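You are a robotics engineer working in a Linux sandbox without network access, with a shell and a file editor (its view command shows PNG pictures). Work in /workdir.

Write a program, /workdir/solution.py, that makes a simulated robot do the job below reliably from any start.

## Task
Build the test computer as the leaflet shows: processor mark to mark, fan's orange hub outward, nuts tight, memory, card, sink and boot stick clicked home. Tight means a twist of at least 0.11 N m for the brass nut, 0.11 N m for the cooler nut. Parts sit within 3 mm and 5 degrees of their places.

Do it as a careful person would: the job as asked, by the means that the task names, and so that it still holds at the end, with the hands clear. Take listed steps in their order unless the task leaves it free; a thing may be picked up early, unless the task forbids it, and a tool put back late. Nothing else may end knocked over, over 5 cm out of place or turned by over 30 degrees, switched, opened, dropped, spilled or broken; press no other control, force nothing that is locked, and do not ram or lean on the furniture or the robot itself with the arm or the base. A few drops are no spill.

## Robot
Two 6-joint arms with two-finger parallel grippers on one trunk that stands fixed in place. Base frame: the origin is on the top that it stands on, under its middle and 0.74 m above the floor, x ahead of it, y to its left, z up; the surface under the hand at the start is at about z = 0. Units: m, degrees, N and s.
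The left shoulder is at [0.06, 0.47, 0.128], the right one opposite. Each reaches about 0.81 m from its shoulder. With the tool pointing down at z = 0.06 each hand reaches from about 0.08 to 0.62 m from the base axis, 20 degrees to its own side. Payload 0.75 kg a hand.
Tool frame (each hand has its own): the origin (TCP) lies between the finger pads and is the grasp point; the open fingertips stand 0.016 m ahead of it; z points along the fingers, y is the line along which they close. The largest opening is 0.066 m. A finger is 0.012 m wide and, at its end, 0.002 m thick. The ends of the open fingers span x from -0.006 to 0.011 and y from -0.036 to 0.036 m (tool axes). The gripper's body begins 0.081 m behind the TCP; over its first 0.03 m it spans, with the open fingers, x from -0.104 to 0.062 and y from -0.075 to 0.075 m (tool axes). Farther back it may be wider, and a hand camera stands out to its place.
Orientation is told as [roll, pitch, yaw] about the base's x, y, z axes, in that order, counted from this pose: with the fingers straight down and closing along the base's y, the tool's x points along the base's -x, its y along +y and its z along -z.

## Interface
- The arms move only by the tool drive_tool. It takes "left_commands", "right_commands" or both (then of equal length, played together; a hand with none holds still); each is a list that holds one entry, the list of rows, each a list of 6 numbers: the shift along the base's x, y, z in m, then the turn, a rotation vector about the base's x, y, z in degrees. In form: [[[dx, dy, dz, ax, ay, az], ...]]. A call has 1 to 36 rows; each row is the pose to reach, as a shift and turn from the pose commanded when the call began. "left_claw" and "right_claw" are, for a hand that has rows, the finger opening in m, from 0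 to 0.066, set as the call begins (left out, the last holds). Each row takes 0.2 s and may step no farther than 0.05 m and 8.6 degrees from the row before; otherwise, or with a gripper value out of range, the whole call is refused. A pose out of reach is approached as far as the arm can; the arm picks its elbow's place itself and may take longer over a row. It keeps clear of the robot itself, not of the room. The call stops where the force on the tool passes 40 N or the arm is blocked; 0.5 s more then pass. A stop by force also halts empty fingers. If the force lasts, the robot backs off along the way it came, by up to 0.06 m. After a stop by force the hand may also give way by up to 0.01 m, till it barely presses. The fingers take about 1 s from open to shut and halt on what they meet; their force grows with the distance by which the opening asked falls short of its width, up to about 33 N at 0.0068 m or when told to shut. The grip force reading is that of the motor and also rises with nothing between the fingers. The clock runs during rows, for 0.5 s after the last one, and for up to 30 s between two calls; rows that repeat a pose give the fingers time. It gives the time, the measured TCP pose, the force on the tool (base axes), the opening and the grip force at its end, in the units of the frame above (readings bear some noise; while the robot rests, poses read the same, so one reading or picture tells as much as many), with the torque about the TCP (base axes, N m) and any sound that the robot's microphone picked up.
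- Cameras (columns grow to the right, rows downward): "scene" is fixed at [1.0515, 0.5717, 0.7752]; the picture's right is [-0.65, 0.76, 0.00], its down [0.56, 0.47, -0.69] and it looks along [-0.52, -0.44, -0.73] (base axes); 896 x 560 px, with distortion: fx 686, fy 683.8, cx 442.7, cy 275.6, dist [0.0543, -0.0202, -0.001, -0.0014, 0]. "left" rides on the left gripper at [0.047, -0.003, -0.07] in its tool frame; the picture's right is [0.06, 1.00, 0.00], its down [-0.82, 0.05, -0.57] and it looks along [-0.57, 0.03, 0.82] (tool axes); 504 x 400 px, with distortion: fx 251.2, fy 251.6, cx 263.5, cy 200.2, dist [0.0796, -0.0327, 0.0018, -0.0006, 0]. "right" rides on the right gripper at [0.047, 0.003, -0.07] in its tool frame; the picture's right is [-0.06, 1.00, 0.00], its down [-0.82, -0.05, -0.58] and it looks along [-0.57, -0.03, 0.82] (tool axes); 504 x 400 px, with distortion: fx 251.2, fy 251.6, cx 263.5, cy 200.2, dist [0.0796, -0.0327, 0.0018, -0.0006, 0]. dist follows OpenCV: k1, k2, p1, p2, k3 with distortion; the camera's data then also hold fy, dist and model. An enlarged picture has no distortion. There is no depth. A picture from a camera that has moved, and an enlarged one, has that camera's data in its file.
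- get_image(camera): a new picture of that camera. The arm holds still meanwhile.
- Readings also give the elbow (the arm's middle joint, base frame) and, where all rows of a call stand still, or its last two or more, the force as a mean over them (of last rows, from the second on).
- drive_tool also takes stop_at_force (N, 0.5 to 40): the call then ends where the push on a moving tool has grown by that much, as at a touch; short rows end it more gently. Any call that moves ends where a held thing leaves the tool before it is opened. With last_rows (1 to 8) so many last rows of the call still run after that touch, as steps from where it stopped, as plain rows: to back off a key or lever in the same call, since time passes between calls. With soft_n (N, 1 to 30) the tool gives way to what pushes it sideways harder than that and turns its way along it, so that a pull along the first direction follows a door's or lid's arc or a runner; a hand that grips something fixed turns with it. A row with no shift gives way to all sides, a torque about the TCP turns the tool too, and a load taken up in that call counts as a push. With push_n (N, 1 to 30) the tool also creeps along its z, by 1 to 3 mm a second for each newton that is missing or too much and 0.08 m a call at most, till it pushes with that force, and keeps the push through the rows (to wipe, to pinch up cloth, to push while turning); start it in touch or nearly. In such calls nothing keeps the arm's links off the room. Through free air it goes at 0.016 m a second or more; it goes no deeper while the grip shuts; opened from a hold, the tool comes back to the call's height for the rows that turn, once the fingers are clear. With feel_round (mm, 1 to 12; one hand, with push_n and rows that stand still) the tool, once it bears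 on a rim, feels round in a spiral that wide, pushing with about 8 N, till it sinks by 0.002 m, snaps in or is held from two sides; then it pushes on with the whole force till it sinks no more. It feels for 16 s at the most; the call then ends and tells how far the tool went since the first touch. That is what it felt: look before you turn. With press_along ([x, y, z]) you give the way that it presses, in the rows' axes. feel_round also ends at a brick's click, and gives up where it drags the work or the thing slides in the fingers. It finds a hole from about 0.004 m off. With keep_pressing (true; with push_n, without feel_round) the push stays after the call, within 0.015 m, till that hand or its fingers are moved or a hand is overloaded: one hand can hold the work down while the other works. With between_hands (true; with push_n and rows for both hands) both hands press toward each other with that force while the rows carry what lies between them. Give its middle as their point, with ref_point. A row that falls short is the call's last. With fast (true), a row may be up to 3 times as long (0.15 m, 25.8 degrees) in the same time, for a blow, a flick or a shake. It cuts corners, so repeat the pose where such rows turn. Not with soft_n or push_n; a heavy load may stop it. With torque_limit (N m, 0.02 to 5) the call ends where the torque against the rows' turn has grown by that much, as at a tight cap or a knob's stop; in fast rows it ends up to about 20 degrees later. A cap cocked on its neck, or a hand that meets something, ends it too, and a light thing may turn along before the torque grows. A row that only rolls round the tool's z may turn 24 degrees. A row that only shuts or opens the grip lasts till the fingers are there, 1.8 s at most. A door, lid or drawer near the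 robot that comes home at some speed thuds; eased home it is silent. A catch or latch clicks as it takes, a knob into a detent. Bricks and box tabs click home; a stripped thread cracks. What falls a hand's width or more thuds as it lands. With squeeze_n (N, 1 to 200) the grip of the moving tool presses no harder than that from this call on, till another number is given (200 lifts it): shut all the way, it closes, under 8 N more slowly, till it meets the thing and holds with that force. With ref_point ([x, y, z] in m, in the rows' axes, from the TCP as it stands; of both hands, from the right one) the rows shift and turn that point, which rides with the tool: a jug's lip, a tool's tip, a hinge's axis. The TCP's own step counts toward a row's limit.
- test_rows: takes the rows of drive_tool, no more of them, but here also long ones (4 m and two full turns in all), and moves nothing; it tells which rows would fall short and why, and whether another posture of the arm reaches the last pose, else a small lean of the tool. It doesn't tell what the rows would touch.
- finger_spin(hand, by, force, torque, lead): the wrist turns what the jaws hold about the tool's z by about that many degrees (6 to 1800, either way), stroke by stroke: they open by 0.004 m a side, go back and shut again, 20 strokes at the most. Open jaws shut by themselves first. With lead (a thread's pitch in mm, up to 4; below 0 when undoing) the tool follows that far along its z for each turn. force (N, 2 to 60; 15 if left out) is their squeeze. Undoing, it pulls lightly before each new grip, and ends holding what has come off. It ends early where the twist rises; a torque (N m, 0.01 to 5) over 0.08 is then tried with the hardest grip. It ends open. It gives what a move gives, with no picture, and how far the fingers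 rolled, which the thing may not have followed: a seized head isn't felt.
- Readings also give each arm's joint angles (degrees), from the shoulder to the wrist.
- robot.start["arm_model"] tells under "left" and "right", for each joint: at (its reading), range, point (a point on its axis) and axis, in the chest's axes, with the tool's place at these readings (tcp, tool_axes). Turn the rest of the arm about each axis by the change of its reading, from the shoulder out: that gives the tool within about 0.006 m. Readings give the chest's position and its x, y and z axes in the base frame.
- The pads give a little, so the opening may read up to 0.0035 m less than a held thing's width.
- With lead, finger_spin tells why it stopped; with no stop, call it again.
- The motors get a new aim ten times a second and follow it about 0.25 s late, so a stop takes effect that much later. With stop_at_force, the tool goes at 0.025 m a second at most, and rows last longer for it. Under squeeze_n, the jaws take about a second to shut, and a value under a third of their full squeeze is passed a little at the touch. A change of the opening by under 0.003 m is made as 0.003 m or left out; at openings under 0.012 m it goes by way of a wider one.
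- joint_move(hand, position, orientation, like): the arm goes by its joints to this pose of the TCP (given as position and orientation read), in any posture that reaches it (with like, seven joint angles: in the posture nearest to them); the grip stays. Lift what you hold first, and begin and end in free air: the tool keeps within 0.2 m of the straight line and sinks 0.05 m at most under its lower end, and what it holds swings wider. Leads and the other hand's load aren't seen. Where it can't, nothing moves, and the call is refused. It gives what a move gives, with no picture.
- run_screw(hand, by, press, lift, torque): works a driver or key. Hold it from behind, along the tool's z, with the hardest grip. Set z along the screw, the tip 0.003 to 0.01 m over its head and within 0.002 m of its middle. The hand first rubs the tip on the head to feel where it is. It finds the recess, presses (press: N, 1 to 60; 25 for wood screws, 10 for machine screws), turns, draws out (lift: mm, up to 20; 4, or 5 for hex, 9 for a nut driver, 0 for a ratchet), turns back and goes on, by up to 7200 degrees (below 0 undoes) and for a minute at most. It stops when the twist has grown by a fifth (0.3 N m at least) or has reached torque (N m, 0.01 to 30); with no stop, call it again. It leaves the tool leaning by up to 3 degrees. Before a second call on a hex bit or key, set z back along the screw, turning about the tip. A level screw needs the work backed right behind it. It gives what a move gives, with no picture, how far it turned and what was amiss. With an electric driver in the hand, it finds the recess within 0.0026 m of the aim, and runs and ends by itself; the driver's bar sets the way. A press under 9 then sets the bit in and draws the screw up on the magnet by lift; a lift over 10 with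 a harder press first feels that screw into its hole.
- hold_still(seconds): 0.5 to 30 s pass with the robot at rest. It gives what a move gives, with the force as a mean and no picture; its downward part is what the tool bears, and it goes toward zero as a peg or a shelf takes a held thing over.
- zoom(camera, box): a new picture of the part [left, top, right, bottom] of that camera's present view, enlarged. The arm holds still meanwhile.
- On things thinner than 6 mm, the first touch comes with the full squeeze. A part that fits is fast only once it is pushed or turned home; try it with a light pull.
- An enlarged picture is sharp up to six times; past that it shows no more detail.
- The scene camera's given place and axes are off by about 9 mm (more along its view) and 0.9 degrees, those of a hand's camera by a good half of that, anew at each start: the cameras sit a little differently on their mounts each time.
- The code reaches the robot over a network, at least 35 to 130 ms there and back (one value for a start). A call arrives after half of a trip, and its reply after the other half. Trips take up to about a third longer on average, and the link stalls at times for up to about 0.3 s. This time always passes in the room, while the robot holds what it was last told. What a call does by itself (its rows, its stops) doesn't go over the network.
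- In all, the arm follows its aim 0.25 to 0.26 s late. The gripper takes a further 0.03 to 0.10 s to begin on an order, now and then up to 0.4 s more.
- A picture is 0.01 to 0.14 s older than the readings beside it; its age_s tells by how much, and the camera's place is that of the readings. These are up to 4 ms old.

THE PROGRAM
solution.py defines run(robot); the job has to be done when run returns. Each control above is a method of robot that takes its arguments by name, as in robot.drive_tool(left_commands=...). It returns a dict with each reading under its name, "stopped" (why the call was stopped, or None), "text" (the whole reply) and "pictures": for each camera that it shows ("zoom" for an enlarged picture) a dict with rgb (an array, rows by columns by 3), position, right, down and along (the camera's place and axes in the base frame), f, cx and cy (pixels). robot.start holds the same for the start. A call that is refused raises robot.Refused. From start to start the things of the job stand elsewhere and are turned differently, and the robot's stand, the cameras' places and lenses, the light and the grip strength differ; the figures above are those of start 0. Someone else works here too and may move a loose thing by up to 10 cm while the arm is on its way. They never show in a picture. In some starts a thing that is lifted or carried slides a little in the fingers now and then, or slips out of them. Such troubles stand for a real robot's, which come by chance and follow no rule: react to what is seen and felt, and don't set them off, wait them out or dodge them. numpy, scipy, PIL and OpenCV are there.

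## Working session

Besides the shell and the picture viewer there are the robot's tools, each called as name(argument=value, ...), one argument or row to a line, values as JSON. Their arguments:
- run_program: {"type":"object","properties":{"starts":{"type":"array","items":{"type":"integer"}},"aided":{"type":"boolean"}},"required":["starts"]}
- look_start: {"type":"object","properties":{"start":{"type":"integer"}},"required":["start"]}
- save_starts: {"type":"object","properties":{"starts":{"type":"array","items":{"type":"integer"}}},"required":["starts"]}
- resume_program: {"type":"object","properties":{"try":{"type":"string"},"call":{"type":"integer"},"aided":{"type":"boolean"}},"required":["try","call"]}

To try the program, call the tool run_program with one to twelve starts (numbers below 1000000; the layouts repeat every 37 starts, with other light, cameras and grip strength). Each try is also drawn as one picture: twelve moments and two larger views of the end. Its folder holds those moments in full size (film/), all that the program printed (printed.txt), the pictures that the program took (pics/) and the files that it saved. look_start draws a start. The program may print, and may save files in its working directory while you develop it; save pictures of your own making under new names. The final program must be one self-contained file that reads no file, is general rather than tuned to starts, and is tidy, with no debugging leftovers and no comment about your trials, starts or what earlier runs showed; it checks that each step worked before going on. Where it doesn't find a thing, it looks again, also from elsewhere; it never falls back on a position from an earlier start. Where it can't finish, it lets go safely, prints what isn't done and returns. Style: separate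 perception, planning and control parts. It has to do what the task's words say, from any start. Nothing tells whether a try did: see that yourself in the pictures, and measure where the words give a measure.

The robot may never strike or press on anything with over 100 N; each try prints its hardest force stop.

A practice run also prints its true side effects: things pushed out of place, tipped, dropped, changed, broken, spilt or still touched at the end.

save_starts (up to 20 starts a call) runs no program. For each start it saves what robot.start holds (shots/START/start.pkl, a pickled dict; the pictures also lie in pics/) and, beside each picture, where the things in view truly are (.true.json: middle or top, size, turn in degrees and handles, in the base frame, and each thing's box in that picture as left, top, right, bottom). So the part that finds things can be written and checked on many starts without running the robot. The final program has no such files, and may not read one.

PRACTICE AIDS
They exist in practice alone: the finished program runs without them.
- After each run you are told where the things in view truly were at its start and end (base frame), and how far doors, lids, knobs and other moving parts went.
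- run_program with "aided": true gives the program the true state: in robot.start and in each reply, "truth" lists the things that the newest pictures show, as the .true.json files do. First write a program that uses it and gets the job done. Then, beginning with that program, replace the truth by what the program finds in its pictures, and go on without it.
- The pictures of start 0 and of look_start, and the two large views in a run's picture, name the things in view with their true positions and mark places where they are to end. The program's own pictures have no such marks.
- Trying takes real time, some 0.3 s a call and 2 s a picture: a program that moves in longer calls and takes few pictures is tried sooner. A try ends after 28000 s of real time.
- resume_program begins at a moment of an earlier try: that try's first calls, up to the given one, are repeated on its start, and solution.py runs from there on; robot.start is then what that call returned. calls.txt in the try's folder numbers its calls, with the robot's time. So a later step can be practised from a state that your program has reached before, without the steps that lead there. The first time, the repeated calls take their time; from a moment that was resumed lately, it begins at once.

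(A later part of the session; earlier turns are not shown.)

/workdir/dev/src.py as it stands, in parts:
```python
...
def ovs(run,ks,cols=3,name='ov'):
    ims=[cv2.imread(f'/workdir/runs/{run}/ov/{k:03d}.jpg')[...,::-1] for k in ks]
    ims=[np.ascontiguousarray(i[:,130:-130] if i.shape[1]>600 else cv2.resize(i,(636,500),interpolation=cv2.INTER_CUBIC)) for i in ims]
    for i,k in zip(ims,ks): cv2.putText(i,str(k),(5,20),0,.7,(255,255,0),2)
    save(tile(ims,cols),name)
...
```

```bash
cd /workdir; cat src/h_control.py src/j_job.py
```

```text
# ======================================================================================
# Control: moving the soft, sticky joints to where they are wanted
# ======================================================================================

SAG = np.radians([0, -0.115, -0.115, -0.8, -0.7, 0])
DEAD_BAND = np.radians([0.28, 0.33, 0.52, 0.15, 0.13, 0.3])
DEAD_BAND_PER_LOAD = np.radians([0, 0.035, 0, 0, 0, 0])
STIFFNESS = np.array([100, 310, 350, 70, 80, 14])
ROW_SCATTER = spread(1.0, 0.12)
JOINT_SCATTER = np.radians([0.04, 0.04, 0.06, 0.1, 0.1, 0.1])
JOINT_SETS = np.array(list(product((False, True), repeat=6)))[1:]
MOST_ROWS, LONGEST_ROW, WIDEST_TURN, STRIDE = 36, 0.049, 8.4 * DEG, 0.044
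EVEN = np.array([1, 1, 1, 0.03, 0.03, 0.03])


class Dropped(Trouble):
    """The fingers have lost what they held."""


class Refusal(Trouble):
    """The robot hasn't taken an order."""


class Hand:
    """Drives one arm. It aims each joint past its goal by the joint's sag and friction, which it learns as it goes."""

    def __init__(self, robot, world, arm):
        self.robot, self.world, self.arm, self.name = robot, world, arm, arm.name
        self.learnt = np.zeros((6, 2))
        self.unsure = np.tile(np.diag(np.radians([0.15, 0.1]) ** 2), (6, 1, 1))
        self.reply, self.heard, self.free_twist = robot.start, "", 0.08
        self.load, self.held_width, self.pushing = 0.0, None, False
        self._lose_track()

    @property
    def tool(self):
        return self.arm.tool.pose

    @property
    def force(self):
        return self.world.stand.pose[:3, :3] @ self.reply[self.name + "_force"]

    @property
    def twist(self):
        """The torque on the tool about the vertical."""
        return self.reply[self.name + "_torque"][2]

    @property
    def heard_click(self):
        return "snap" in self.heard or "click" in self.heard

    def lead(self, joints, heading):
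        """How far the motors must aim past the joints to keep them there, or to move them on in the heading."""
        now = posture(joints)
        weight = now.gravity()
        band = DEAD_BAND + DEAD_BAND_PER_LOAD * np.abs(weight) + self.learnt[:, 1]
        return SAG * weight + self.load * now.jacobian(now.tool[:3, 3])[2] / STIFFNESS + self.learnt[:, 0] + heading * band

    def _learn(self, aim, heading, drift, scatter):
        self.unsure += np.diag([drift, 0.015 * DEG]) ** 2
        miss = aim - self.arm.joints - self.lead(self.arm.joints, heading)
        for joint in np.flatnonzero((heading != 0) & (np.abs(miss) < 0.9 * DEG)):
            row = np.array([1, heading[joint]])
            cross = self.unsure[joint] @ row
            gain = cross / (row @ cross + scatter[joint] ** 2)
            self.learnt[joint] += gain * miss[joint]
            self.unsure[joint] -= np.outer(gain, cross)

    def _row_scatter(self):
        now = posture(self.arm.joints)
        back = np.linalg.pinv(now.jacobian(now.tool[:3, 3]))
        return np.sqrt(np.diag(back @ ROW_SCATTER @ back.T))

    def _pose_for(self, aim):
        return self.arm.nominal @ posture(aim).tool

    def _at_ease(self):
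        """The commanded pose under which the arm stays where it is and presses on nothing."""
        return self._pose_for(self.arm.joints + self.lead(self.arm.joints, 0))

    def _lose_track(self):
        """After a call that moved the commanded pose by itself, guess it from the readings."""
        self.command, self.exact = self._at_ease(), False

    def _call(self, name, **arguments):
        try:
            self.reply = getattr(self.robot, name)(**arguments)
        except self.robot.Refused as refusal:
            raise Refusal(str(refusal)) from refusal
        self.heard += "".join(text for text in self.reply["text"].splitlines() if text.startswith("heard"))
        for arm in self.world.arms.values():
            arm.read(self.reply)
        done = not self.reply["stopped"] and "out of reach" not in self.reply["text"]
        if not done:
            self._lose_track()
        if self.held_width is not None:
            if self.arm.opening < self.held_width - max(1.2 * MM, 0.3 * self.held_width):
                self.load, self.held_width = 0.0, None
                raise Dropped(f"it slipped out of the {self.name} hand")
            if "left the tool" in self.reply["text"]:
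                self.shut()
                raise Trouble(f"it came loose in the {self.name} hand")
        return done

    def _jump(self, command):
        """Set the commanded pose outright, which is more exact than rows. Tells whether the robot took the order."""
        angles = Rotation.from_matrix(command[:3, :3] @ DOWN).as_euler("xyz", degrees=True)
        before = self.command, self.exact
        self.command, self.exact = command, True
        try:
            self._call("joint_move", hand=self.name, position=command[:3, 3].tolist(), orientation=angles.tolist(),
                       like=list(self.reply[self.name + "_joint angles"]))
        except Refusal as refusal:
            note("REFUSED", str(refusal))
            self.command, self.exact = before
            return False
        return True

    def play(self, commands, claw=None, **options):
        """Run through commanded poses, a row for each. Tells whether all of them were run."""
        rows, scale = [self.command], 3 if options.get("fast") else 1
        for command in commands:
            start = rows[-1]
            move, turn = difference(start, command)
            count = int(max(np.linalg.norm(move) / LONGEST_ROW, np.linalg.norm(turn) / WIDEST_TURN) / scale) + 1
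            rows += [between(start, command, (index + 1) / count) for index in range(count)]
        if claw is not None:
            overrun = MM if 0 < claw < self.arm.opening - 3 * MM else 0
            options[self.name + "_claw"] = float(np.clip(claw + overrun, 0, WIDEST))
        for first in range(1, len(rows), MOST_ROWS):
            batch = rows[first:first + MOST_ROWS]
            steps = [np.r_[move, turn / DEG].tolist() for move, turn in (difference(self.command, row) for row in batch)]
            before, self.command = self.command, batch[-1]
            try:
                if not self._call("drive_tool", **{self.name + "_commands": [steps]}, **options):
                    return False
            except Refusal:
                self.command = before
                raise
        return True

    def follow(self, waypoints, claw=None, longest=STRIDE, shortest=8 * MM, free=True, before=0, after=0):
        """Go along a path in joint space that begins where the arm is, with some still rows before and after."""
        expected, commands, self.pushing = self.arm.joints, [self._at_ease()] * before, False
        for joints in paced([self.arm.joints] + list(waypoints), longest, shortest)[0]:
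            heading = np.sign(joints - expected) * (np.abs(joints - expected) > 0.06 * DEG)
            expected = np.where(heading != 0, joints, expected)
            aim = expected + self.lead(expected, heading)
            commands.append(self._pose_for(aim))
        done = self.play(commands + commands[-1:] * after, claw, fast=bool(longest > LONGEST_ROW))
        if done and free and self.exact:
            self._learn(aim, heading, 0.1 * DEG, self._row_scatter())
        return done

    def slide(self, target, claw=None, **options):
        """Move the tool along a straight line."""
        return self.follow(line(self.arm, self.tool, target), claw, **options)

    def get_clear(self, opening, room=8 * MM):
        """Draw back until the hand has some room round it, also with its fingers at another opening."""
        waypoints = way_out(self.world, self.arm, max(opening, self.arm.opening), room)
        if waypoints:
            self.follow(waypoints)

    def travel(self, target, claw=None):
        """Bring the tool to a pose by a free way. The fingers move only where they have room for it."""
        if claw is not None and abs(claw - self.arm.opening) < 1.5 * MM:
            claw = None
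        if claw is not None:
            router = Router(self.world, self.arm, max(self.arm.opening, claw))
            if min(router.room(self.arm.joints), router.room(self.arm.joints_for(target)[0])) < 8 * MM:
                self.get_clear(claw)
                self.play([self.command], claw)
                claw = None
        for lowest in (0, 0.25, 0.39):
            router = Router(self.world, self.arm, max(self.arm.opening, claw or 0))
            done = self.follow(router.way(self.arm.joints, self.arm.joints_for(target)[0], lowest), claw)
            if not self.exact:
                self._jump(self._at_ease())
            if done or np.linalg.norm(self.miss(target) * EVEN) < 8 * MM:
                return
        raise Trouble(f"the {self.name} arm is blocked")

    def miss(self, target, focus=None):
        """The shift at focus and the turn that are left to the target."""
        focus = self.tool[:3, 3] if focus is None else focus
        change = target @ inverse(self.tool)
        return np.r_[carry(change, focus) - focus, rotvec(change)]

    def nudge(self, target, focus=None, weights=EVEN, push=None, wary=False):
        """A short step toward the target with as few joints as will do, since each joint that moves adds scatter.
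        With push, a force at focus, the motors lean on as far as it takes to exert it there.
        A wary step may land on something, so nothing is learnt from it if it ends too high."""
        focus = self.tool[:3, 3] if focus is None else focus
        effect = self.arm.linkage.effect(focus)
        weighted, wanted = effect * weights[:, None], self.miss(target, focus) * weights
        whole = self.arm.joints_for(target)[0] - self.arm.joints
        if 0.5 * DEG < np.abs(whole).max() < 25 * DEG and np.linalg.norm(wanted) > 4 * MM:
            wanted = weighted @ whole
        columns = weighted[None] * JOINT_SETS[:, None]
        steps = np.linalg.solve(columns.transpose(0, 2, 1) @ columns + 0.004 ** 2 * np.eye(6),
                                (wanted @ columns)[..., None])[..., 0]
        costs = ((steps @ weighted.T - wanted) ** 2).sum(axis=1) + JOINT_SETS @ ((weighted * JOINT_SCATTER) ** 2).sum(axis=0)
        step = steps[(costs + 0.01 ** 2 * (steps ** 2).sum(axis=1)).argmin()]
        strain = np.zeros(6) if push is None else effect[:3].T @ push / STIFFNESS
        aim = self.arm.joints + step + strain + self.lead(self.arm.joints + step, np.sign(step))
        self.pushing = push is not None
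        exact = self._jump(self._pose_for(aim))
        if not exact:
            self.play([self._pose_for(aim)])
        if self.exact and push is None and not (wary and self.miss(target, focus)[2] < -2 * MM):
            self._learn(aim, np.sign(step), 0.02 * DEG, JOINT_SCATTER if exact else self._row_scatter())

    def settle(self, target, tolerance, focus=None, weights=EVEN, tries=5, wary=False):
        """Nudge until the readings show the tool near enough to the target; tells the miss that is left."""
        for attempt in range(tries + 1):
            left = np.linalg.norm(self.miss(target, focus) * weights)
            if left < tolerance * (1 + 0.15 * attempt) or attempt == tries:
                return left
            self.nudge(target, focus, weights, wary=wary)

    def haul(self, target, tries=24):
        """Drag what the fingers hold over the table in short steps, pulling harder whenever it sticks."""
        pull = 6.0
        for _ in range(tries):
            miss, before = self.miss(target)[:3] * [1, 1, 0], self.tool[:3, 3]
            if np.linalg.norm(miss) < 4 * MM or pull > 30:
                return
            step = unit(miss) * min(np.linalg.norm(miss), 8 * MM)
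            self.nudge(shift(step - miss) @ target, push=unit(miss) * pull)
            share = (self.tool[:3, 3] - before) @ step / (step @ step)
            pull += 2 * (share < 0.3) - 1.5 * (share > 1.2)
            note("haul", pull, self.miss(target)[:3] / MM, self.force)

    def ease(self):
        """Stop pushing, so that the hand doesn't lunge once it is free."""
        if self.pushing and not self._jump(self._at_ease()):
            self.play([self._at_ease()])
        self.pushing = False

    def shut(self):
        """Close the fingers and tell how far apart they stay."""
        self.ease()
        self.play([self._at_ease()], 0)
        return self.arm.opening

    def open(self, opening):
        self.pushing |= self.load > 0.5
        self.load, self.held_width = 0.0, None
        self.ease()
        self.play([self._at_ease()], opening)
# ======================================================================================
# The job, step by step as the leaflet shows it
# ======================================================================================

ATTEMPTS, PATIENCE = 8, 1000
NEARBY, STANDING, ANYWHERE = (0.17, True), (2.0, False), (2.0, True)


@dataclass(eq=False)
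class Step:
    """A seat and the parts of which any one may go into it."""
    title: str
    parts: list
    seat: Seat


def leaflet_steps(world):
    frame, board = world.frame, world.board
    return ([Step("main board", [board], Seat(frame, at(0, -42, 25.6)))]
            + [Step("brass nut on the board", world.brass_nuts, Seat(frame, at(*spot, 25.6))) for spot in BOARD_STUDS]
            + [Step("coin cell", [world.coin], Seat(board, at(83, -5, 1.7))),
               Step("chipset sink", [world.sink], Seat(board, at(79, 45, 1.5))),
               Step("processor", [world.processor], Seat(board, at(20, 0, 2.75))),
               Step("contact frame", [world.contact_frame], Seat(board, at(20, 0, 0))),
               Step("tower cooler", [world.cooler], Seat(board, at(20, 0, 7.4)))]
            + [Step("cooler nut", world.cooler_nuts, Seat(board, at(*spot, 18.4))) for spot in COOLER_STUDS]
            + [Step("fan", [world.fan], Seat(world.cooler, at(0, -33, 27)))]
            + [Step("memory stick", [stick], Seat(board, at(*MEMORY_SLOTS[slot], 2.7))) for stick, slot in zip(world.memory, (2, 0))]
            + [Step("video card", [world.card], Seat(board, at(-80, 20, 2.8))),
               Step("brass nut on the post", world.brass_nuts, Seat(frame, at(*POST, 139.6))),
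               Step("boot stick", [world.boot_stick], Seat(board, at(83, -45.5, 3.7)))]
            + [Step("slim drive", [drive], Seat(frame, at(*bay, 16.3))) for drive, bay in zip(world.drives, BAYS)])


class Job:
    def __init__(self, robot, start):
        self.robot, self.world = robot, World(start)
        self.eyes = Eyes(robot, self.world, start)
        self.skills = Skills(robot, self.world, self.eyes)
        self.steps = leaflet_steps(self.world)
        self.estimate = self.world.estimate
        self.seated, self.done, self.oriented, self.pressed = {}, [], set(), []

    def calibrate(self):
        """Find the trays from the scene camera, then learn each arm's errors from its own camera's views of them."""
        world, eyes, skills = self.world, self.eyes, self.skills
        views = (eyes.view("scene") if attempt else eyes.plain["scene"] for attempt in range(4))
        if not any(eyes.measure(view, world.table, eyes.fixtures(), effort=4 + 6 * attempt) for attempt, view in enumerate(views)):
            raise Trouble("the trays aren't seen")
        for arm in world.arms.values():
            eyes.measure_fingers(eyes.plain[arm.name], arm, 2)
        for arm in world.arms.values():
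            skills.rest(arm)
        for corners in BENCH_HALVES[:2]:
            eyes.measure(eyes.view("scene", corners), world.table, eyes.fixtures())
        for part in world.parts:
            if part.kind.size > 0.05:
                part.known = eyes.inspect("scene", part, None, World.RESTING, least=0.52)[1]
        for arm in world.arms.values():
            for x, y, distance in ((0.05, 0.33, 0.3), (0.08, 0.2, 0.24)):
                point = np.array([x, y * arm.side, 0])
                if skills.look_at(point, distance, arms=[arm]):
                    view = eyes.view(arm.name)
                    eyes.measure_fingers(view, arm)
                    eyes.measure(view, world.table, eyes.fixtures(), effort=3)
                    eyes.spot(arm.name, view, [part for part in world.unknown if part.kind.stands], point, 0.25)

    def survey(self):
        """Find the parts that aren't in their holders, and pull the frame within easy reach."""
        world, skills = self.world, self.skills
        self.calibrate()
        for part in world.unknown:
            try:
                part.known or skills.search(part, [STANDING] if part.kind.stands else [NEARBY, ANYWHERE])
            except Missing as missing:
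                print(missing)
        note("SURVEY", [(part.name, dd(at(), part.pose)) for part in world.parts if part.moved or not part.known])
        drag = plan_drag(world)
        if drag:
            skills.drag_frame(*drag)

    def lose(self, part):
        """Forget where a part is, but for a hint at where to look first."""
        part.haunts.append(part.pose)
        self.estimate.attach(part, self.world.table, part.pose, ASTRAY)
        self.seated.pop(part, None)
        self.oriented.discard(part)
        part.known = False

    def choose(self, step):
        """Of the parts that fit a seat, the one that is easiest to take."""
        def cost(part):
            try:
                return plan_pick(self.world, part).cost + 20 * (1 - part.pose[2, 2]) if part.known else 1000
            except Trouble:
                return 500

        spare = [part for part in step.parts if part not in self.seated]
        return spare[0] if len(spare) == 1 else min(spare, key=cost)

    def orient(self, part):
        if len(part.kind.twins) > 1 and part not in self.oriented and not lies_flat(part):
            self.skills.orient(part)
            self.oriented.add(part)

    def bring(self, part, seat):
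        """Carry a part to its seat, by way of the other hand or of a place to stand if need be. Tells the last stance."""
        world, skills = self.world, self.skills
        for _ in range(10):
            if not world.holder(part) and lies_flat(part):
                skills.stand_up(part)
                self.oriented.discard(part)
                continue
            self.orient(part)
            try:
                route = plan_route(world, part, seat)
            except NoRoute:
                if world.holder(part):
                    skills.put_aside(part)
                    raise
                skills.take(part, plan_pick(world, part))
                continue
            note("ROUTE", part.name, [(s.arm.name[0], round(s.cost), round(np.degrees(np.arccos(-s.tool[2, 2]))) if s.place is not None else 0) for s in route.stances], route.in_air)
            stances = route.stances
            if not world.holder(part):
                skills.take(part, stances[0])
                if skills.has_slid(part, stances[0]):
                    continue
            if len(stances) == 2:
                return stances[1]
            if not route.in_air:
                skills.park(part, stances[1])
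                continue
            skills.pass_over(part, stances[1], stances[2])
            if len(stances) == 4 and not skills.has_slid(part, stances[3]):
                return stances[3]
        raise Trouble(f"the {part.name} doesn't get nearer to its place")

    def nearest_seat(self, part, seat):
        """Of the ways in which a part may sit in a seat, the one nearest to how it lies."""
        turn = max(part.kind.alike, key=lambda turn: np.trace(inverse(seat.pose @ turn) @ part.pose))
        return Seat(seat.base, seat.local @ turn)

    def lies_in(self, part, seat):
        move, turn = difference(self.nearest_seat(part, seat).pose, part.pose)
        return np.linalg.norm(move[:2]) < 2 * MM and move[2] < 0.4 * (part.kind.mouth + 1.5 * part.kind.snug) * MM and (
            np.linalg.norm(turn[:2] if part.kind.screws else turn) < (10 if part.kind is COIN else 4) * DEG)

    def place(self, part, seat):
        """Put a part into its seat and click it home if it is of that kind."""
        world, skills, kind = self.world, self.skills, part.kind
        height = kind.snug * MM
        self.orient(part)
        if not world.holder(part) and self.lies_in(part, seat):
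            seat, clicked, sits = self.nearest_seat(part, seat), False, True
            height = np.clip(skills.offset(part, seat)[2] + MM, 0, height) if kind.screws else height
            self.estimate.attach(part, seat.base, raised(height)(seat.local), LET_GO)
        else:
            stance = self.bring(part, seat)
            seat = Seat(seat.base, inverse(seat.base.pose) @ stance.place)
            clicked = skills.set_in(part, seat, stance)
            sits = clicked or skills.review(stance.arm.name, part, seat, height)
        near = np.linalg.norm(skills.offset(part, seat)) < height + 4 * MM
        if not clicked and not kind.screws and sits == kind.clicks and near:
            stance = plan_press(world, part)
            clicked = skills.press(part, stance, 56 if sits else 8)
            sits = clicked or skills.review(stance.arm.name, part, seat, height)
            self.pressed.append(part)
        silent = kind.clicks and self.pressed.count(part) > 1 and clearance(part, seat) < 0.5 * height + 0.5 * MM
        if not sits or kind.clicks and not clicked and not silent:
            raise Trouble(f"the {part.name} isn't home")
        skills.note_seated(part, seat, height * kind.screws)
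        self.seated[part] = seat
        self.forget_tries()

    def forget_tries(self):
        for arm in self.world.arms.values():
            arm.tried.clear()

    def tighten(self, nut):
        """Turn a nut until it is felt to be tight and seen to be down."""
        skills, seat = self.skills, self.seated[nut]
        for attempt in range(3):
            stance, angle = plan_stroke(self.world, nut, seat)
            note("STROKE", stance.arm.name, angle / DEG, np.degrees(np.arccos(-stance.tool[2, 2])))
            tight = skills.screw(nut, seat, stance, angle)
            skills.review(stance.arm.name, nut, seat, 0)
            offset = skills.offset(nut, seat)
            if np.linalg.norm(offset[:2]) > 3 * MM or offset[2] > nut.kind.mouth * MM - MM:
                raise Missing(f"the {nut.name} isn't on its stud")
            down = offset[2] < (1.0 + 0.4 * tight) * MM
            skills.note_seated(nut, seat, 0 if down else offset[2])
            if down and (tight or attempt):
                return
        raise Trouble(f"the {nut.name} doesn't come tight")

    def carry_out(self, step):
        """Do one step, and try again from how things then stand whenever it goes wrong."""
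        self.forget_tries()
        part, deadline = self.choose(step), self.skills.clock + PATIENCE
        for _ in range(ATTEMPTS):
            if self.skills.clock > deadline:
                break
            try:
                if not part.known:
                    self.skills.search(part, [NEARBY, ANYWHERE] if part.haunts else [STANDING, ANYWHERE])
                if part not in self.seated:
                    self.place(part, step.seat)
                if part.kind.screws:
                    self.tighten(part)
                self.done.append(step)
                return
            except Exception as trouble:
                print(f"{step.title}: {trouble}")
                note("TROUBLE", repr(trouble), "" if isinstance(trouble, Trouble) else __import__("traceback").format_exc())
                self.skills.withdraw()
                if not self.skills.holds(part) and (part not in self.seated or isinstance(trouble, Missing)):
                    self.lose(part)
                    self.eyes.find_frame()
        raise Trouble(f"giving up on the {step.title}")

    def finish(self):
        """Put down what is still held, take the hands away and tell what isn't done."""
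        for arm in self.world.arms.values():
            try:
                for part in filter(self.skills.holds, self.world.family(arm.tool)):
                    self.skills.put_aside(part)
                self.skills.rest(arm)
            except Exception as trouble:
                print(trouble)
        left = [step.title for step in self.steps if step not in self.done]
        print("Not done: " + ", ".join(left) if left else "The test computer is built.")

    def run(self):
        try:
            self.survey()
            for step in self.steps:
                self.carry_out(step)
        except Exception as trouble:
            print(trouble)
        finally:
            self.finish()


def run(robot):
    Job(robot, first_look(robot)).run()
```

```bash
cd /workdir; grep -n "===== 12" -A140 runs/017_start191/log.txt | grep -v '#' | sed -e 's/np.True_/T/g; s/np.False_/F/g; s/  */ /g' | cut -c1-170 | head -110
```

```text
344:[342 433] ===== 12 memory stick
346-[343 433] twins memory stick scene [ 336.99 -336.99] 349
347-[343 433] ROUTE memory stick [('l', 7, 8), ('l', 2, 45), ('r', 2, 45), ('r', 4, 15)] True
350-[351 446] at grasp 2.5 False [ 0.73 -0.04 2.39] [ 9.5 -0.57 0.27]
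351-[352 448] grip memory stick 5.4 6.6 32.9
353-[354 449] taken [ 0.09 0.5 -3.7 ] 5.4 [-1.3 0.3 -1.6 -0.1 -0.6 0.1]
354-[356 455] crept 1.31
356-[359 459] crept 1.09
358-[360 460] meet 0.88 [-1.72 -2.29 0.2 ] [ 0.9 -1.31 2.6 ]
359-[361 460] crept 1.29
361-[366 463] meet 1.27 [2.72 2.98 0.89] [ 0.9 -1.31 2.6 ]
362-[367 465] grip memory stick 5.4 6.6 32.8
363-[370 467] crept 1.44
365-[371 467] passed [ 0.7 -0.1 0.3 -0.2 1. -0.1]
366-[375 482] crept 1.37
371-[377 482] sight [1 1 1 1] [-0.5 0.4 17.5 0.6 3.3 0.1]
372-[380 484] crept 1.97
377-[382 484] sight [1 1 1 1] [ 0.7 -1.8 9.7 -0.9 0.1 -0. ]
378-[385 487] enter 0 0.53
379-[386 488] lower -0.5 2 [0. 0.] 0.0 [ 0.9 -0.4 4.4 -0. -0.2 -0.4] [-5.71 -5.27 10.81]
380-[387 489] lower 2.89 3 [ 1.3 -0. ] 1.0 [ 1. -0.3 4.4 -0. -0.2 -0.4] [-7.22 -5.85 8.72]
381-[388 490] lower 2.89 3 [-1.3 0. ] 1.0 [ 0.8 -0.3 4.6 -0.1 -0.3 -0.4] [7.25 5.15 5.08]
382-[389 491] lower 3.1 3 [-1.3 0. ] 2.5 [ 0.5 -0.1 4.4 -0.1 -0.2 -0.4] [5.14 3.06 6.09]
383-[390 491] lower 2.91 3 [0. 1.3] 1.0 [-0.1 2.5 2.5 0.1 -0.1 0.2] [ 0.4 -1.1 2.4]
384-[391 492] lower 1.01 3 [-0. -1.3] 1.0 [-0.5 2.2 0. -0. 0.1 0.2] [ 8.07 10.64 -2.92]
385-[392 493] lower 0.2 4 [0. 0.] 0.0 [-0.4 1.9 0.1 -0.1 -0. 0.1] [ 3.42 3.18 -1.71]
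386-[393 494] push 8 [-0.3 0.2 -1.3 -0.1 0.2 0.2] [-2.26 0.31 11.91]
387-[394 494] push 12 [-0.3 0.5 -1.4 -0.3 0.4 0.1] [-3.68 -3.58 14.31]
388-[395 495] push 16 [-0.3 0.5 -1.5 -0.5 0.5 0. ] [-3.77 -2.78 15.31]
389-[396 496] push 20 [-0.3 0.6 -1.5 -0.5 0.5 0. ] [-3.66 -2.68 18.81]
390-[397 497] push 24 [-0.3 0.6 -1.5 -0.5 0.6 0. ] [-2.45 -2.39 21.81]
391-[398 498] push 28 [-0.3 0.5 -1.5 -0.6 0.7 0.2] [-1.74 -2. 24.1 ]
392-[399 498] push 32 [-0.2 0.5 -1.6 -0.5 0.9 -0.2] [-3.06 -5.29 26.91]
393-[400 499] push 36 [-0.2 0.4 -1.6 -0.3 1.2 -0.6] [-0.83 -1.11 26. ]
394-[401 500] push 40 [-0.2 0.1 -1.7 -0.1 1.5 -0.4] [ 0.09 0.68 29.9 ]
395-[402 501] push 44 [-0.1 0.1 -1.7 0. 1.6 -0.6] [ 2. -0.13 32.89]
396-[403 501] push 48 [-0.1 -0. -1.8 0.2 1.8 -0.5] [ 5.24 3.74 36.69]
397-[405 502] crept 1.46
402-[407 502] sight [1 1 1 1] [ 1.1 0.6 1.9 0.2 -1.7 0. ]
403-[407 502] STUCK [ 1.1 0.6 1.9 0.2 -1.7 0. ]
404-[409 504] crept 1.47
409-[411 504] sight [1 1 1 1] [-0.7 -2.7 9.2 -0.5 0.2 -0.4]
410-[413 507] enter 0 0.57
411-[414 508] lower -0.5 2 [0. 0.] 0.0 [ 0.4 0.4 6.3 0.3 0.1 -0.1] [-5.08 -2.97 12.31]
412-[415 509] lower 4.84 3 [ 1.3 -0. ] 1.0 [ 0.9 0.6 6.5 0.1 -0. -0. ] [-3.28 -1.28 8.61]
413-[416 510] lower 5.04 3 [-1.3 0. ] 1.0 [-1.6 -0.7 6.7 -0.3 0.1 0.2] [ 6.73 4.35 -0.22]
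414-[417 510] lower 5.24 3 [0. 1.3] 1.0 [ 0.1 0.9 6.6 0.1 -0.3 0.3] [-2.49 -2.79 8.81]
415-[418 511] lower 5.13 3 [-0. -1.3] 1.0 [ 0.1 1. 6.6 0.2 -0.3 0.3] [4.87 6.96 6.49]
416-[419 512] lower 5.13 3 [-0. -1.3] 2.5 [-0.4 -0.9 6.8 0.2 -0.3 -0. ] [3.86 6.27 6.49]
417-[420 513] lower 5.32 3 [0.92 0.92] 1.0 [ 1.6 0.8 6.8 0.1 -0.3 0.4] [-7.33 -6.05 5.72]
418-[421 513] lower 5.28 3 [-0.92 -0.92] 1.0 [0. 0.3 6.4 0. 0.1 0.2] [2.42 2.08 2.49]
419-[422 514] lower 4.94 3 [-0.92 -0.92] 2.5 [-1.2 -1.5 6.2 0.2 0.2 -0.6] [5.76 5.76 5.99]
420-[423 515] lower 4.72 3 [-0.92 0.92] 1.0 [-1.1 -0.7 6.1 0. 0.1 0. ] [-4.11 -4.48 8.41]
421-[424 516] lower 4.62 3 [-0.92 0.92] 2.5 [-1. -0.2 6.4 -0. 0.1 0.2] [-1.01 -5.1 9.4 ]
422-[425 516] lower 4.9 3 [ 0.92 -0.92] 1.0 [-1. -0.2 6.3 0.1 0.1 0.2] [-6.5 -3.26 8.82]
423-[426 517] lower 4.82 3 [ 0.92 -0.92] 2.5 [-0.4 -0.8 6.3 0.3 0.1 -0.3] [-6.3 -2.86 8.02]
424-[428 518] crept 1.34
429-[430 518] sight [1 1 1 1] [-0.9 -2.2 7.1 -0.9 -0.4 -0.1]
430-[433 522] enter 1 0.83
431-[434 522] lower -0.5 2 [0. 0.] 0.0 [ 1. 0.4 6.2 -0.1 -0.6 -0.3] [-0.34 0.99 16.1 ]
432-[435 523] lower 4.73 3 [ 1.65 -0. ] 1.0 [ 1. 0.4 6.2 -0.3 -0.5 0.1] [-6.51 -4.06 7.32]
433-[436 524] lower 4.74 3 [ 1.65 -0. ] 2.5 [ 2.6 0.5 6.3 -0.1 -0.7 0.1] [-2.98 -0.28 8.31]
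434-[437 525] lower 4.81 3 [-1.65 0. ] 1.0 [-0.6 -0.9 5.8 -0.5 -0. -0.1] [3.01 0.38 2.89]
435-[438 526] lower 4.27 3 [-1.65 0. ] 2.5 [-1. -0.7 5.6 -0.4 0.1 -0.1] [ 0.12 -0.9 7.2 ]
436-[439 526] lower 4.08 3 [0. 1.65] 1.0 [-0.8 0.7 5.5 -0.1 0.1 0.1] [-2.8 -3.48 9.01]
437-[440 527] lower 3.97 3 [0. 1.65] 2.5 [0.2 2.5 1. 0.1 0.1 0.2] [-2.31 -2.59 2.51]
438-[441 528] lower 0.2 4 [0. 0.] 0.0 [0.1 2.2 1.1 0.1 0.2 0.2] [1.82 2.19 0.1 ]
439-[442 529] push 8 [-0.1 -0.2 -1.1 -0. 0.1 -0.1] [-1.17 0.2 10.9 ]
440-[443 530] push 12 [-0. -0.2 -1.3 -0.1 0.3 0.1] [-3.88 -3.18 13.71]
441-[444 530] push 16 [-0. -0.1 -1.3 -0.2 0.4 0.4] [-1.55 0.2 17.2 ]
442-[445 531] push 20 [-0.1 -0.1 -1.3 -0.1 0.5 -0.1] [-2.96 -3.09 19.21]
443-[446 532] push 24 [-0.1 -0.1 -1.3 -0. 0.6 -0.2] [-1.04 -0.4 22.3 ]
444-[447 533] push 28 [ 0. -0.4 -1.4 0.2 0.9 -0.3] [-3.15 -2.79 23.11]
445-[448 533] push 32 [ 0.1 -0.5 -1.4 0.5 1.2 -0.6] [ 0.26 -0.81 20.3 ]
446-[449 534] push 36 [ 0.1 -0.5 -1.4 0.4 1.2 -0.5] [-1.23 -1.91 28.5 ]
447-[450 535] push 40 [-0. -0.5 -1.5 0.3 1.2 -0.3] [-0.32 -1.11 30.2 ]
448-[451 536] push 44 [ 0.2 -0.8 -1.4 0.8 1.7 -0.8] [ 2.69 0.27 30.69]
449-[452 536] push 48 [ 0. -0.9 -1.7 0.4 1.5 -0.4] [ 1.49 -2.33 34.69]
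450-[454 537] crept 1.6
455-[456 537] sight [1 1 1 1] [ 0.9 0.6 2.4 1. -1.5 0.1]
456-[456 537] STUCK [ 0.9 0.6 2.4 1. -1.5 0.1]
457-[458 540] crept 1.6
462-[460 540] sight [1 1 1 1] [ 3.4 -0.8 9.8 -0. -0.7 0.3]
463-[463 543] enter 0 1.33
464-[464 544] lower -0.5 2 [0. 0.] 0.0 [ 0.1 -1. 6. 0. 0.2 -0. ] [-4.9 -4.87 11.71]
465-[465 545] lower 4.49 3 [ 1.3 -0. ] 1.0 [ 0.4 -1.3 6. 0.1 0.1 -0.3] [-4.61 -4.57 8.71]
466-[466 546] lower 4.46 3 [ 1.3 -0. ] 2.5 [ 0.4 -1.1 6.1 0. 0.1 -0.1] [-6.2 -4.26 8.42]
467-[467 546] lower 4.55 3 [-1.3 0. ] 1.0 [-0.9 -1.6 2. -0.4 0.4 -0.4] [ 2.2 -0.52 2.49]
468-[468 547] lower 0.2 4 [0. 0.] 0.0 [ 0.1 -1.2 -0.3 -0.5 0.2 -0.2] [-1.19 -0.79 5.7 ]
469-[469 548] push 8 [-0.3 -0.2 -0.8 -0. 0.1 -0.2] [-1.99 -1.99 9.01]
470-[470 549] push 12 [-0.2 -0.2 -0.9 -0. 0.1 -0.2] [ 2.06 1.88 16.49]
471-[471 549] push 16 [-0.2 -0.3 -0.9 0.1 0.2 -0.3] [-0.55 -0.41 18.7 ]
472-[472 550] push 20 [-0.2 -0.3 -1. 0.1 0.4 -0.2] [-2.27 -3.39 19.31]
473-[473 551] push 24 [-0.1 -0.4 -1. 0.2 0.5 -0.3] [ 1.17 -0.42 24.9 ]
474-[474 552] push 28 [-0.1 -0.5 -1. 0.3 0.6 -0.4] [ 1.39 0.78 27.9 ]
475-[475 552] push 32 [-0.2 -0.9 -1. 0.4 1.1 -0.3] [-2.25 -4.2 25.4 ]
476-[476 553] push 36 [-0.1 -1.2 -1. 0.9 1.5 -0.4] [ 3.19 1.26 26.79]
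477-[477 554] push 40 [-0.2 -1.3 -1.2 0.6 1.3 -1.2] [ 2. -0.73 33.49]
478-[478 555] push 44 [ 0.1 -1.8 -1.5 1.1 1.8 -0.7] [ 4.13 3.15 34.49]
479-[479 556] push 48 [-0. -1.6 -1.8 0.6 1.4 -0.9] [ 2.5 -1.64 37.09]
480-[481 556] crept 1.5
```

```bash
cd /workdir; grep -n -i -B1 -A8 "memory\|DIMM" src/b_models.py | head -90; grep -n -A8 "^MEMORY" src/b_parts.py; sed -n 397,403p runs/017_start191/log.txt; sed -n 450,456p runs/017_start191/log.txt
```

```text
55-COOLER_STUDS = ((20, 52), (20, -52))
56:MEMORY_SLOTS = tuple((21, -104.2 + 9 * index) for index in range(4))
57-
58-
59-def trays():
60-    solids = [box((-420, 225), (-590, 590), (-20, 0), MAT, False)]
61-    for side in (1, -1):
62-        ys = sorted(side * np.array(TRAY_Y))
63-        solids += [box(TRAY_X, ys, (0, TRAY_FLOOR), GREY)] + walls(TRAY_X, ys, (TRAY_FLOOR, TRAY_RIM), 2.8, GREY)
64-    holders = [((-90, 235), (44, 16), 14, 3), ((-90, 375), (20.8, 20.8), 9.5, 2.5), ((90, 348), (4.6, 8.5), 14, 2),
--
108-        solids += [rod(centre, 4.45, (0, 15), BLACK), stud(*centre, 15, 25.3)]
109:    for index, centre in enumerate(MEMORY_SLOTS):
110-        solids += pocket(centre, (69.5, 3.6), (0, 7.2), 2.65, 1.1, BLACK if index % 2 else WHITE)
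111-        solids += [box(about(centre[0] + end, 1.8), about(centre[1], 2.9), (0, 11), WHITE) for end in (-71.2, 71.2)]
112-    return Shape(solids)
113-
114-
115-def nut(colour):
116-    return Shape([rod((0, 0), 7.87, (2.9, 12.9), colour, sides=24), rod((0, 0), 4.5, (0, 2.9), colour, exact=False),
117-                  spot(0, 0, 2.1, 12.9, tuple(0.35 * np.array(colour)))])
--
159-
160:def memory():
161-    return Shape([bevelled((-63.1, 63.1), (-3.3, 3.3), (9, 40), RED, 0.95), box((-66.5, 66.5), (-0.8, 0.8), (0, 31), BLACK),
162-                  box((44, 60.2), (-3.5, 3.5), (9, 40.2), WHITE)])
163-
164-
165-def card():
166-    solids = [box((0.9, 30), (-80, 90.2), (12.2, 105.1), WHITE), box((-0.8, 0.8), (-80.2, 91.5), (8, 105.3), BLACK),
167-              box((-0.8, 0.8), (-44.5, 44.5), (0, 8), BRASS, False), box((-2, 29), (96.2, 97.2), (4.9, 112), GREY),
168-              box((3.1, 24.7), (97.2, 122), (110.4, 112), STEEL), spot(14, 111, 2.9, 112, SLATE)]
160:MEMORY = Kind(memory(), [Pinch(Y, 6.6, grid((0, -15, 15, -30, 30, -50, 52), [0], (29, 34)), 100)],
161-              [Pinch(Y, 6.6, grid((0, -25, 25, -52, 52), [0], (30, 17))), Pinch(Z, 40, grid((0, -20, 20, -40, 40), [0], [20]))],
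162-              mouth=4.5, snug=0.7, twins=turns(2), clicks=True, weight=0.3)
163-CARD_TAB = Pinch(Z, 1.6, grid([14], [111], [111.2]))
164-CARD = Kind(card(), [Pinch(X, 30.8, grid([14.6], (0, -20, 20, -45, 45), [92], (14.6, 0))
165-                           + grid([14.6], (0, -20, 20), (76, 62), (14.6, 0), 2), 100)],
166-            [Pinch(X, 30.8, grid([14.6], (0, -35, 35, -70, 80), (95, 22), (14.6, 0)) + grid([14.6], (-70, 80), [58], (14.6, 0)))],
167-            mouth=8.2, snug=1.6, clicks=True, focus=(7, 55, 55), crown=(4, 0), weight=3)
168-BOOT_STICK = Kind(boot_stick(), [Pinch(X, 9.1, grid([0], (0, -5, 5), (36, 41, 31, 26, 21)), 90),
[405 502] crept 1.46
[406 502]    #157 right main board: ok s=0.52 n=188 z=0.6 [-0.1 -0.1  0.2] [ 0.1 -0.   0.1]
[406 502]    #158 right memory stick: ok s=0.70 n=260 z=0.8 [0.6 0.1 2.1] [ 0.4 -2.2  0.5]
[407 502]    #159 scene main board: ok s=0.66 n=399 z=0.6 [0.  0.2 0. ] [ 0.  0. -0.]
[407 502]    #160 scene memory stick: ok s=0.89 n=492 z=1.0 [ 0.1 -0.1  1.6] [ 0.3 -1.3 -0. ]
[407 502] sight [1 1 1 1] [ 1.1  0.6  1.9  0.2 -1.7  0. ]
[407 502] STUCK [ 1.1  0.6  1.9  0.2 -1.7  0. ]
[454 537] crept 1.6
[455 537]    #169 right main board: ok s=0.53 n=179 z=0.8 [-0.2 -0.4  0.1] [ 0.1 -0.   0.1]
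[455 537]    #170 right memory stick: ok s=0.76 n=272 z=0.6 [-0.1 -0.1  1.8] [ 0.2 -3.   0. ]
[456 537]    #171 scene main board: ok s=0.67 n=384 z=0.5 [0.1 0.2 0. ] [ 0. -0. -0.]
[456 537]    #172 scene memory stick: ok s=0.86 n=477 z=1.1 [-0.   0.2  0.2] [ 0.8 -0.2  0.1]
[456 537] sight [1 1 1 1] [ 0.9  0.6  2.4  1.  -1.5  0.1]
[456 537] STUCK [ 0.9  0.6  2.4  1.  -1.5  0.1]
```

```bash
cd /workdir; ./lg 017_start191 | awk '/===== 11/,0' | cut -c1-140 | grep -v "enter" | head -70;  ./lg 017_start192 | awk '/===== 11/,0' | cut -c1-140 | grep -v "enter" | head -70
```

```text
[288 367] ===== 11 memory stick
[289 367] twins memory stick scene [ 321.29 -321.29] 331
[289 367] ROUTE memory stick [('l', 9, 60), ('l', 1, 58), ('r', 2, 58), ('r', 3, 8)] True
[299 388] grip memory stick 5.4 6.6 32.8
[301 389] taken [-0.82 -0.49 -5. ] 5.4 [-1.6 0.5 0.5 -0.3 -1.7 -0.1]
[308 400] REFUSED it found no way there; nothing moved
[310 402] meet 1.03 [1.22 2.79 0.2 ] [-3.36 6.93 -3.79]
[316 405] meet 1.65 [-1.23 -3.19 -3.9 ] [-3.36 6.93 -3.79]
[317 406] grip memory stick 5.4 6.6 33.1
[321 409] passed [-0.3 0.2 0.6 -0.4 1.4 0.1]
[339 430] TEXT heard: snap
[342 433] ===== 12 memory stick
[343 433] twins memory stick scene [ 336.99 -336.99] 349
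[343 433] ROUTE memory stick [('l', 7, 8), ('l', 2, 45), ('r', 2, 45), ('r', 4, 15)] True
[352 448] grip memory stick 5.4 6.6 32.9
[354 449] taken [ 0.09 0.5 -3.7 ] 5.4 [-1.3 0.3 -1.6 -0.1 -0.6 0.1]
[360 460] meet 0.88 [-1.72 -2.29 0.2 ] [ 0.9 -1.31 2.6 ]
[366 463] meet 1.27 [2.72 2.98 0.89] [ 0.9 -1.31 2.6 ]
[367 465] grip memory stick 5.4 6.6 32.8
[371 467] passed [ 0.7 -0.1 0.3 -0.2 1. -0.1]
[407 502] STUCK [ 1.1 0.6 1.9 0.2 -1.7 0. ]
[456 537] STUCK [ 0.9 0.6 2.4 1. -1.5 0.1]
[483 556] STUCK [ 2.7 -5.5 -0.3 -0.4 -0.2 -1.6]
memory stick: the memory stick sticks in its place
[487 558] TROUBLE Trouble('the memory stick sticks in its place') 
[488 561] ROUTE memory stick [('r', 0, 9), ('r', 2, 9)] False
[617 653] STUCK [ 1.7 -5.9 2. 1. 1.1 -2. ]
[655 681] STUCK [-0.6 -4.2 3.4 0.5 -0.7 -0.6]
[684 702] STUCK [ 0.3 -5.4 0.5 -0. 2.7 -1.7]
memory stick: the memory stick sticks in its place
[688 704] TROUBLE Trouble('the memory stick sticks in its place') 
[690 707] ROUTE memory stick [('r', 0, 6), ('r', 2, 5)] False
[733 735] STUCK [-3.2 -5.2 4. -1.1 -0.5 -0.2]
[771 764] STUCK [ 2. -7.6 3.8 1.6 0.2 -1.3]
memory stick: the memory stick doesn't go into its place
[834 812] TROUBLE Trouble("the memory stick doesn't go into its place") 
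[836 814] ROUTE memory stick [('r', 0, 2), ('r', 3, 2)] False
[883 845] STUCK [ 0.9 -4.9 6.1 0.7 -2. -0.9]
[888 851] TIME UP
time up
[888 851] RSS 473 cpu 153.39
[289 326] ===== 11 memory stick
[290 326] twins memory stick scene [ 389. -389.] 398
[290 326] ROUTE memory stick [('l', 4, 8), ('l', 2, 49), ('r', 2, 49), ('r', 9, 22)] True
[299 345] grip memory stick 5.4 6.6 32.8
[301 346] taken [ 0.69 -0.5 -4.5 ] 5.4 [-1.8 0.1 1.3 -0.3 -1.1 0.1]
[309 359] meet 0.57 [-2.12 -3.59 -0.7 ] [ 4.55 -8.53 0.89]
[311 360] meet 0.71 [-5.04 -6.87 -1.69] [ 4.55 -8.53 0.89]
[312 361] grip memory stick 5.4 6.6 33.0
[315 364] passed [ 0.1 -0.3 -1. 0.3 0.2 -0.1]
[344 394] STUCK [ 1.2 -0.2 1.6 0.7 -1.7 0. ]
[365 411] STUCK [ 1.3 -0. 1.9 1.1 -2. 0. ]
[387 427] STUCK [ 2.3 0. 2.6 0.3 -2.9 0.1]
memory stick: the memory stick sticks in its place
[390 429] TROUBLE Trouble('the memory stick sticks in its place') 
[392 433] ROUTE memory stick [('r', 0, 9), ('r', 4, 9)] False
[419 451] STUCK [ 1.2 0.1 1.5 0.4 -2.1 -0.1]
[455 479] STUCK [ 0.7 0.1 1.4 1.3 -1.8 -0.1]
[478 497] STUCK [ 1. 0.1 1.5 0.3 -2. -0.1]
memory stick: the memory stick sticks in its place
[481 500] TROUBLE Trouble('the memory stick sticks in its place') 
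[482 503] ROUTE memory stick [('r', 0, 0), ('r', 12, 0)] False
[511 523] STUCK [ 0.6 0. 1.2 1.4 -1.6 -0.1]
[533 541] STUCK [ 0.8 0.8 1.8 0.9 -1.9 -0.1]
[559 561] STUCK [ 0.9 0.7 2.1 1. -1.7 0. ]
memory stick: the memory stick sticks in its place
[563 563] TROUBLE Trouble('the memory stick sticks in its place') 
[565 567] ROUTE memory stick [('r', 0, 8), ('r', 1, 51), ('l', 1, 51), ('l', 0, 0), ('l', 1, 56), ('r', 1, 56), ('r', 3, 15)] True
[575 585] meet 9.07 [-2.45 6.21 4.61] [ 0.4 -0.2 3.1]
[580 590] meet 5.27 [3.43 4.78 2.69] [ 0.4 -0.2 3.1]
[581 591] grip memory stick 0.0 6.6 25.4
memory stick: the fingers missed the memory stick
[583 593] TROUBLE Missing('the fingers missed the memory stick') 
[584 595] ROUTE memory stick [('r', 0, 49), ('r', 35, 8)] False
memory stick: the memory stick doesn't go into its place
[634 646] TROUBLE Trouble("the memory stick doesn't go into its place") 
[636 648] ROUTE memory stick [('r', 0, 23), ('r', 1, 53), ('l', 1, 53), ('l', 0, 0), ('l', 1, 56), ('r', 1, 56), ('r', 3, 15)] True
[646 666] meet 2.35 [ 2.48 -3.31 -1.51] [6.65 7.36 2.79]
[651 670] meet 3.75 [-0.91 -1.69 -0.3 ] [6.65 7.36 2.79]
[652 672] grip memory stick 5.4 6.6 33.2
[662 680] passed [-12. -0.6 5.5 -0.4 21.3 -1.1]
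[662 680] ROUTE memory stick [('l', 0, 55), ('l', 1, 63), ('r', 1, 63), ('r', 3, 8)] True
[670 696] meet 0.78 [ 3.92 2.88 -0.61] [ 4.86 -6.73 0.69]
[675 700] meet 3.59 [ 2.03 4.59 -1.8 ] [ 4.86 -6.73 0.69]
[676 701] grip memory stick 5.4 6.6 32.7
[679 704] passed [ 1.8 -0.3 1.2 0.4 -1.6 -0.1]
[697 730] TEXT heard: snap
[701 734] ===== 12 memory stick
[702 734] twins memory stick scene [ 452.41 -452.41] 461
[702 734] ROUTE memory stick [('l', 7, 8), ('l', 2, 45), ('r', 2, 45), ('r', 4, 15)] True
[715 754] grip memory stick 5.4 6.6 33.0
[717 756] taken [-3.1 1.32 -3.99] 5.4 [ 0.4 0.2 1.4 -0.2 0.2 -0. ]
[725 769] meet 1.25 [ 2.02 4.09 -1.3 ] [-0.1 -1.3 2.5]
[730 773] meet 2.95 [-2.83 -3.88 -2. ] [-0.1 -1.3 2.5]
[731 774] grip memory stick 0.0 6.6 22.8
memory stick: the fingers missed the memory stick
[733 777] TROUBLE Missing('the fingers missed the memory stick') 
[733 777] ROUTE memory stick [('l', 0, 45), ('l', 2, 44), ('r', 2, 44), ('r', 4, 15)] True
[743 791] meet 1.31 [-1.63 -3.49 -3.6 ] [ 3.07 -4.82 -1.01]
[746 793] meet 1.03 [-1.93 -5.19 -0.2 ] [ 3.07 -4.82 -1.01]
[747 794] grip memory stick 5.4 6.6 32.9
[750 797] passed [ 0.9 -0.3 0.3 0. 0.6 -0.4]
[779 830] STUCK [ 2. 0.5 2.7 0. -2.2 0.2]
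[802 848] STUCK [ 1.8 -0.4 2.2 -1. -1.8 0.2]
[803 851] TIME UP
time up
[803 851] RSS 349 cpu 126.59
```

```bash
cd /workdir; sed -n 366,377p runs/017_start191/log.txt; cat > /tmp/a.py <<'E'
from src import *
ovs('017_start191',[153,156,157,158,159,160],3,'t')
E
./py /tmp/a.py
```

```text
[375 482] crept 1.37
[376 482]    #149 right main board: ok s=0.62 n=153 z=0.9 [-0.5 -0.6 -0.2] [ 0.   0.  -0.1]
[376 482]    #150 right memory stick: ok s=0.80 n=256 z=1.3 [ 0.1 -0.1  0. ] [ 0.5  0.2 -0.3]
[377 482]    #151 scene main board: ok s=0.67 n=430 z=0.8 [0.1 0.3 0. ] [ 0.  -0.   0.1]
[377 482]    #152 scene memory stick: ok s=0.75 n=488 z=3.6 [ 0.5  0.1 -2.2] [0.5 3.1 0.5]
[377 482] sight [1 1 1 1] [-0.5  0.4 17.5  0.6  3.3  0.1]
[380 484] crept 1.97
[381 484]    #153 right main board: ok s=0.57 n=174 z=0.7 [-0.2 -0.4  0. ] [ 0. -0. -0.]
[381 484]    #154 right memory stick: ok s=0.73 n=252 z=0.7 [ 0.2 -0.   0.2] [ 0.  -0.1 -0.2]
[382 484]    #155 scene main board: ok s=0.64 n=430 z=1.0 [ 0.1  0.3 -0. ] [ 0.  0. -0.]
[382 484]    #156 scene memory stick: ok s=0.77 n=497 z=2.4 [ 0.2 -0.3  0.8] [-0.1 -0.3  0.1]
[382 484] sight [1 1 1 1] [ 0.7 -1.8  9.7 -0.9  0.1 -0. ]
```

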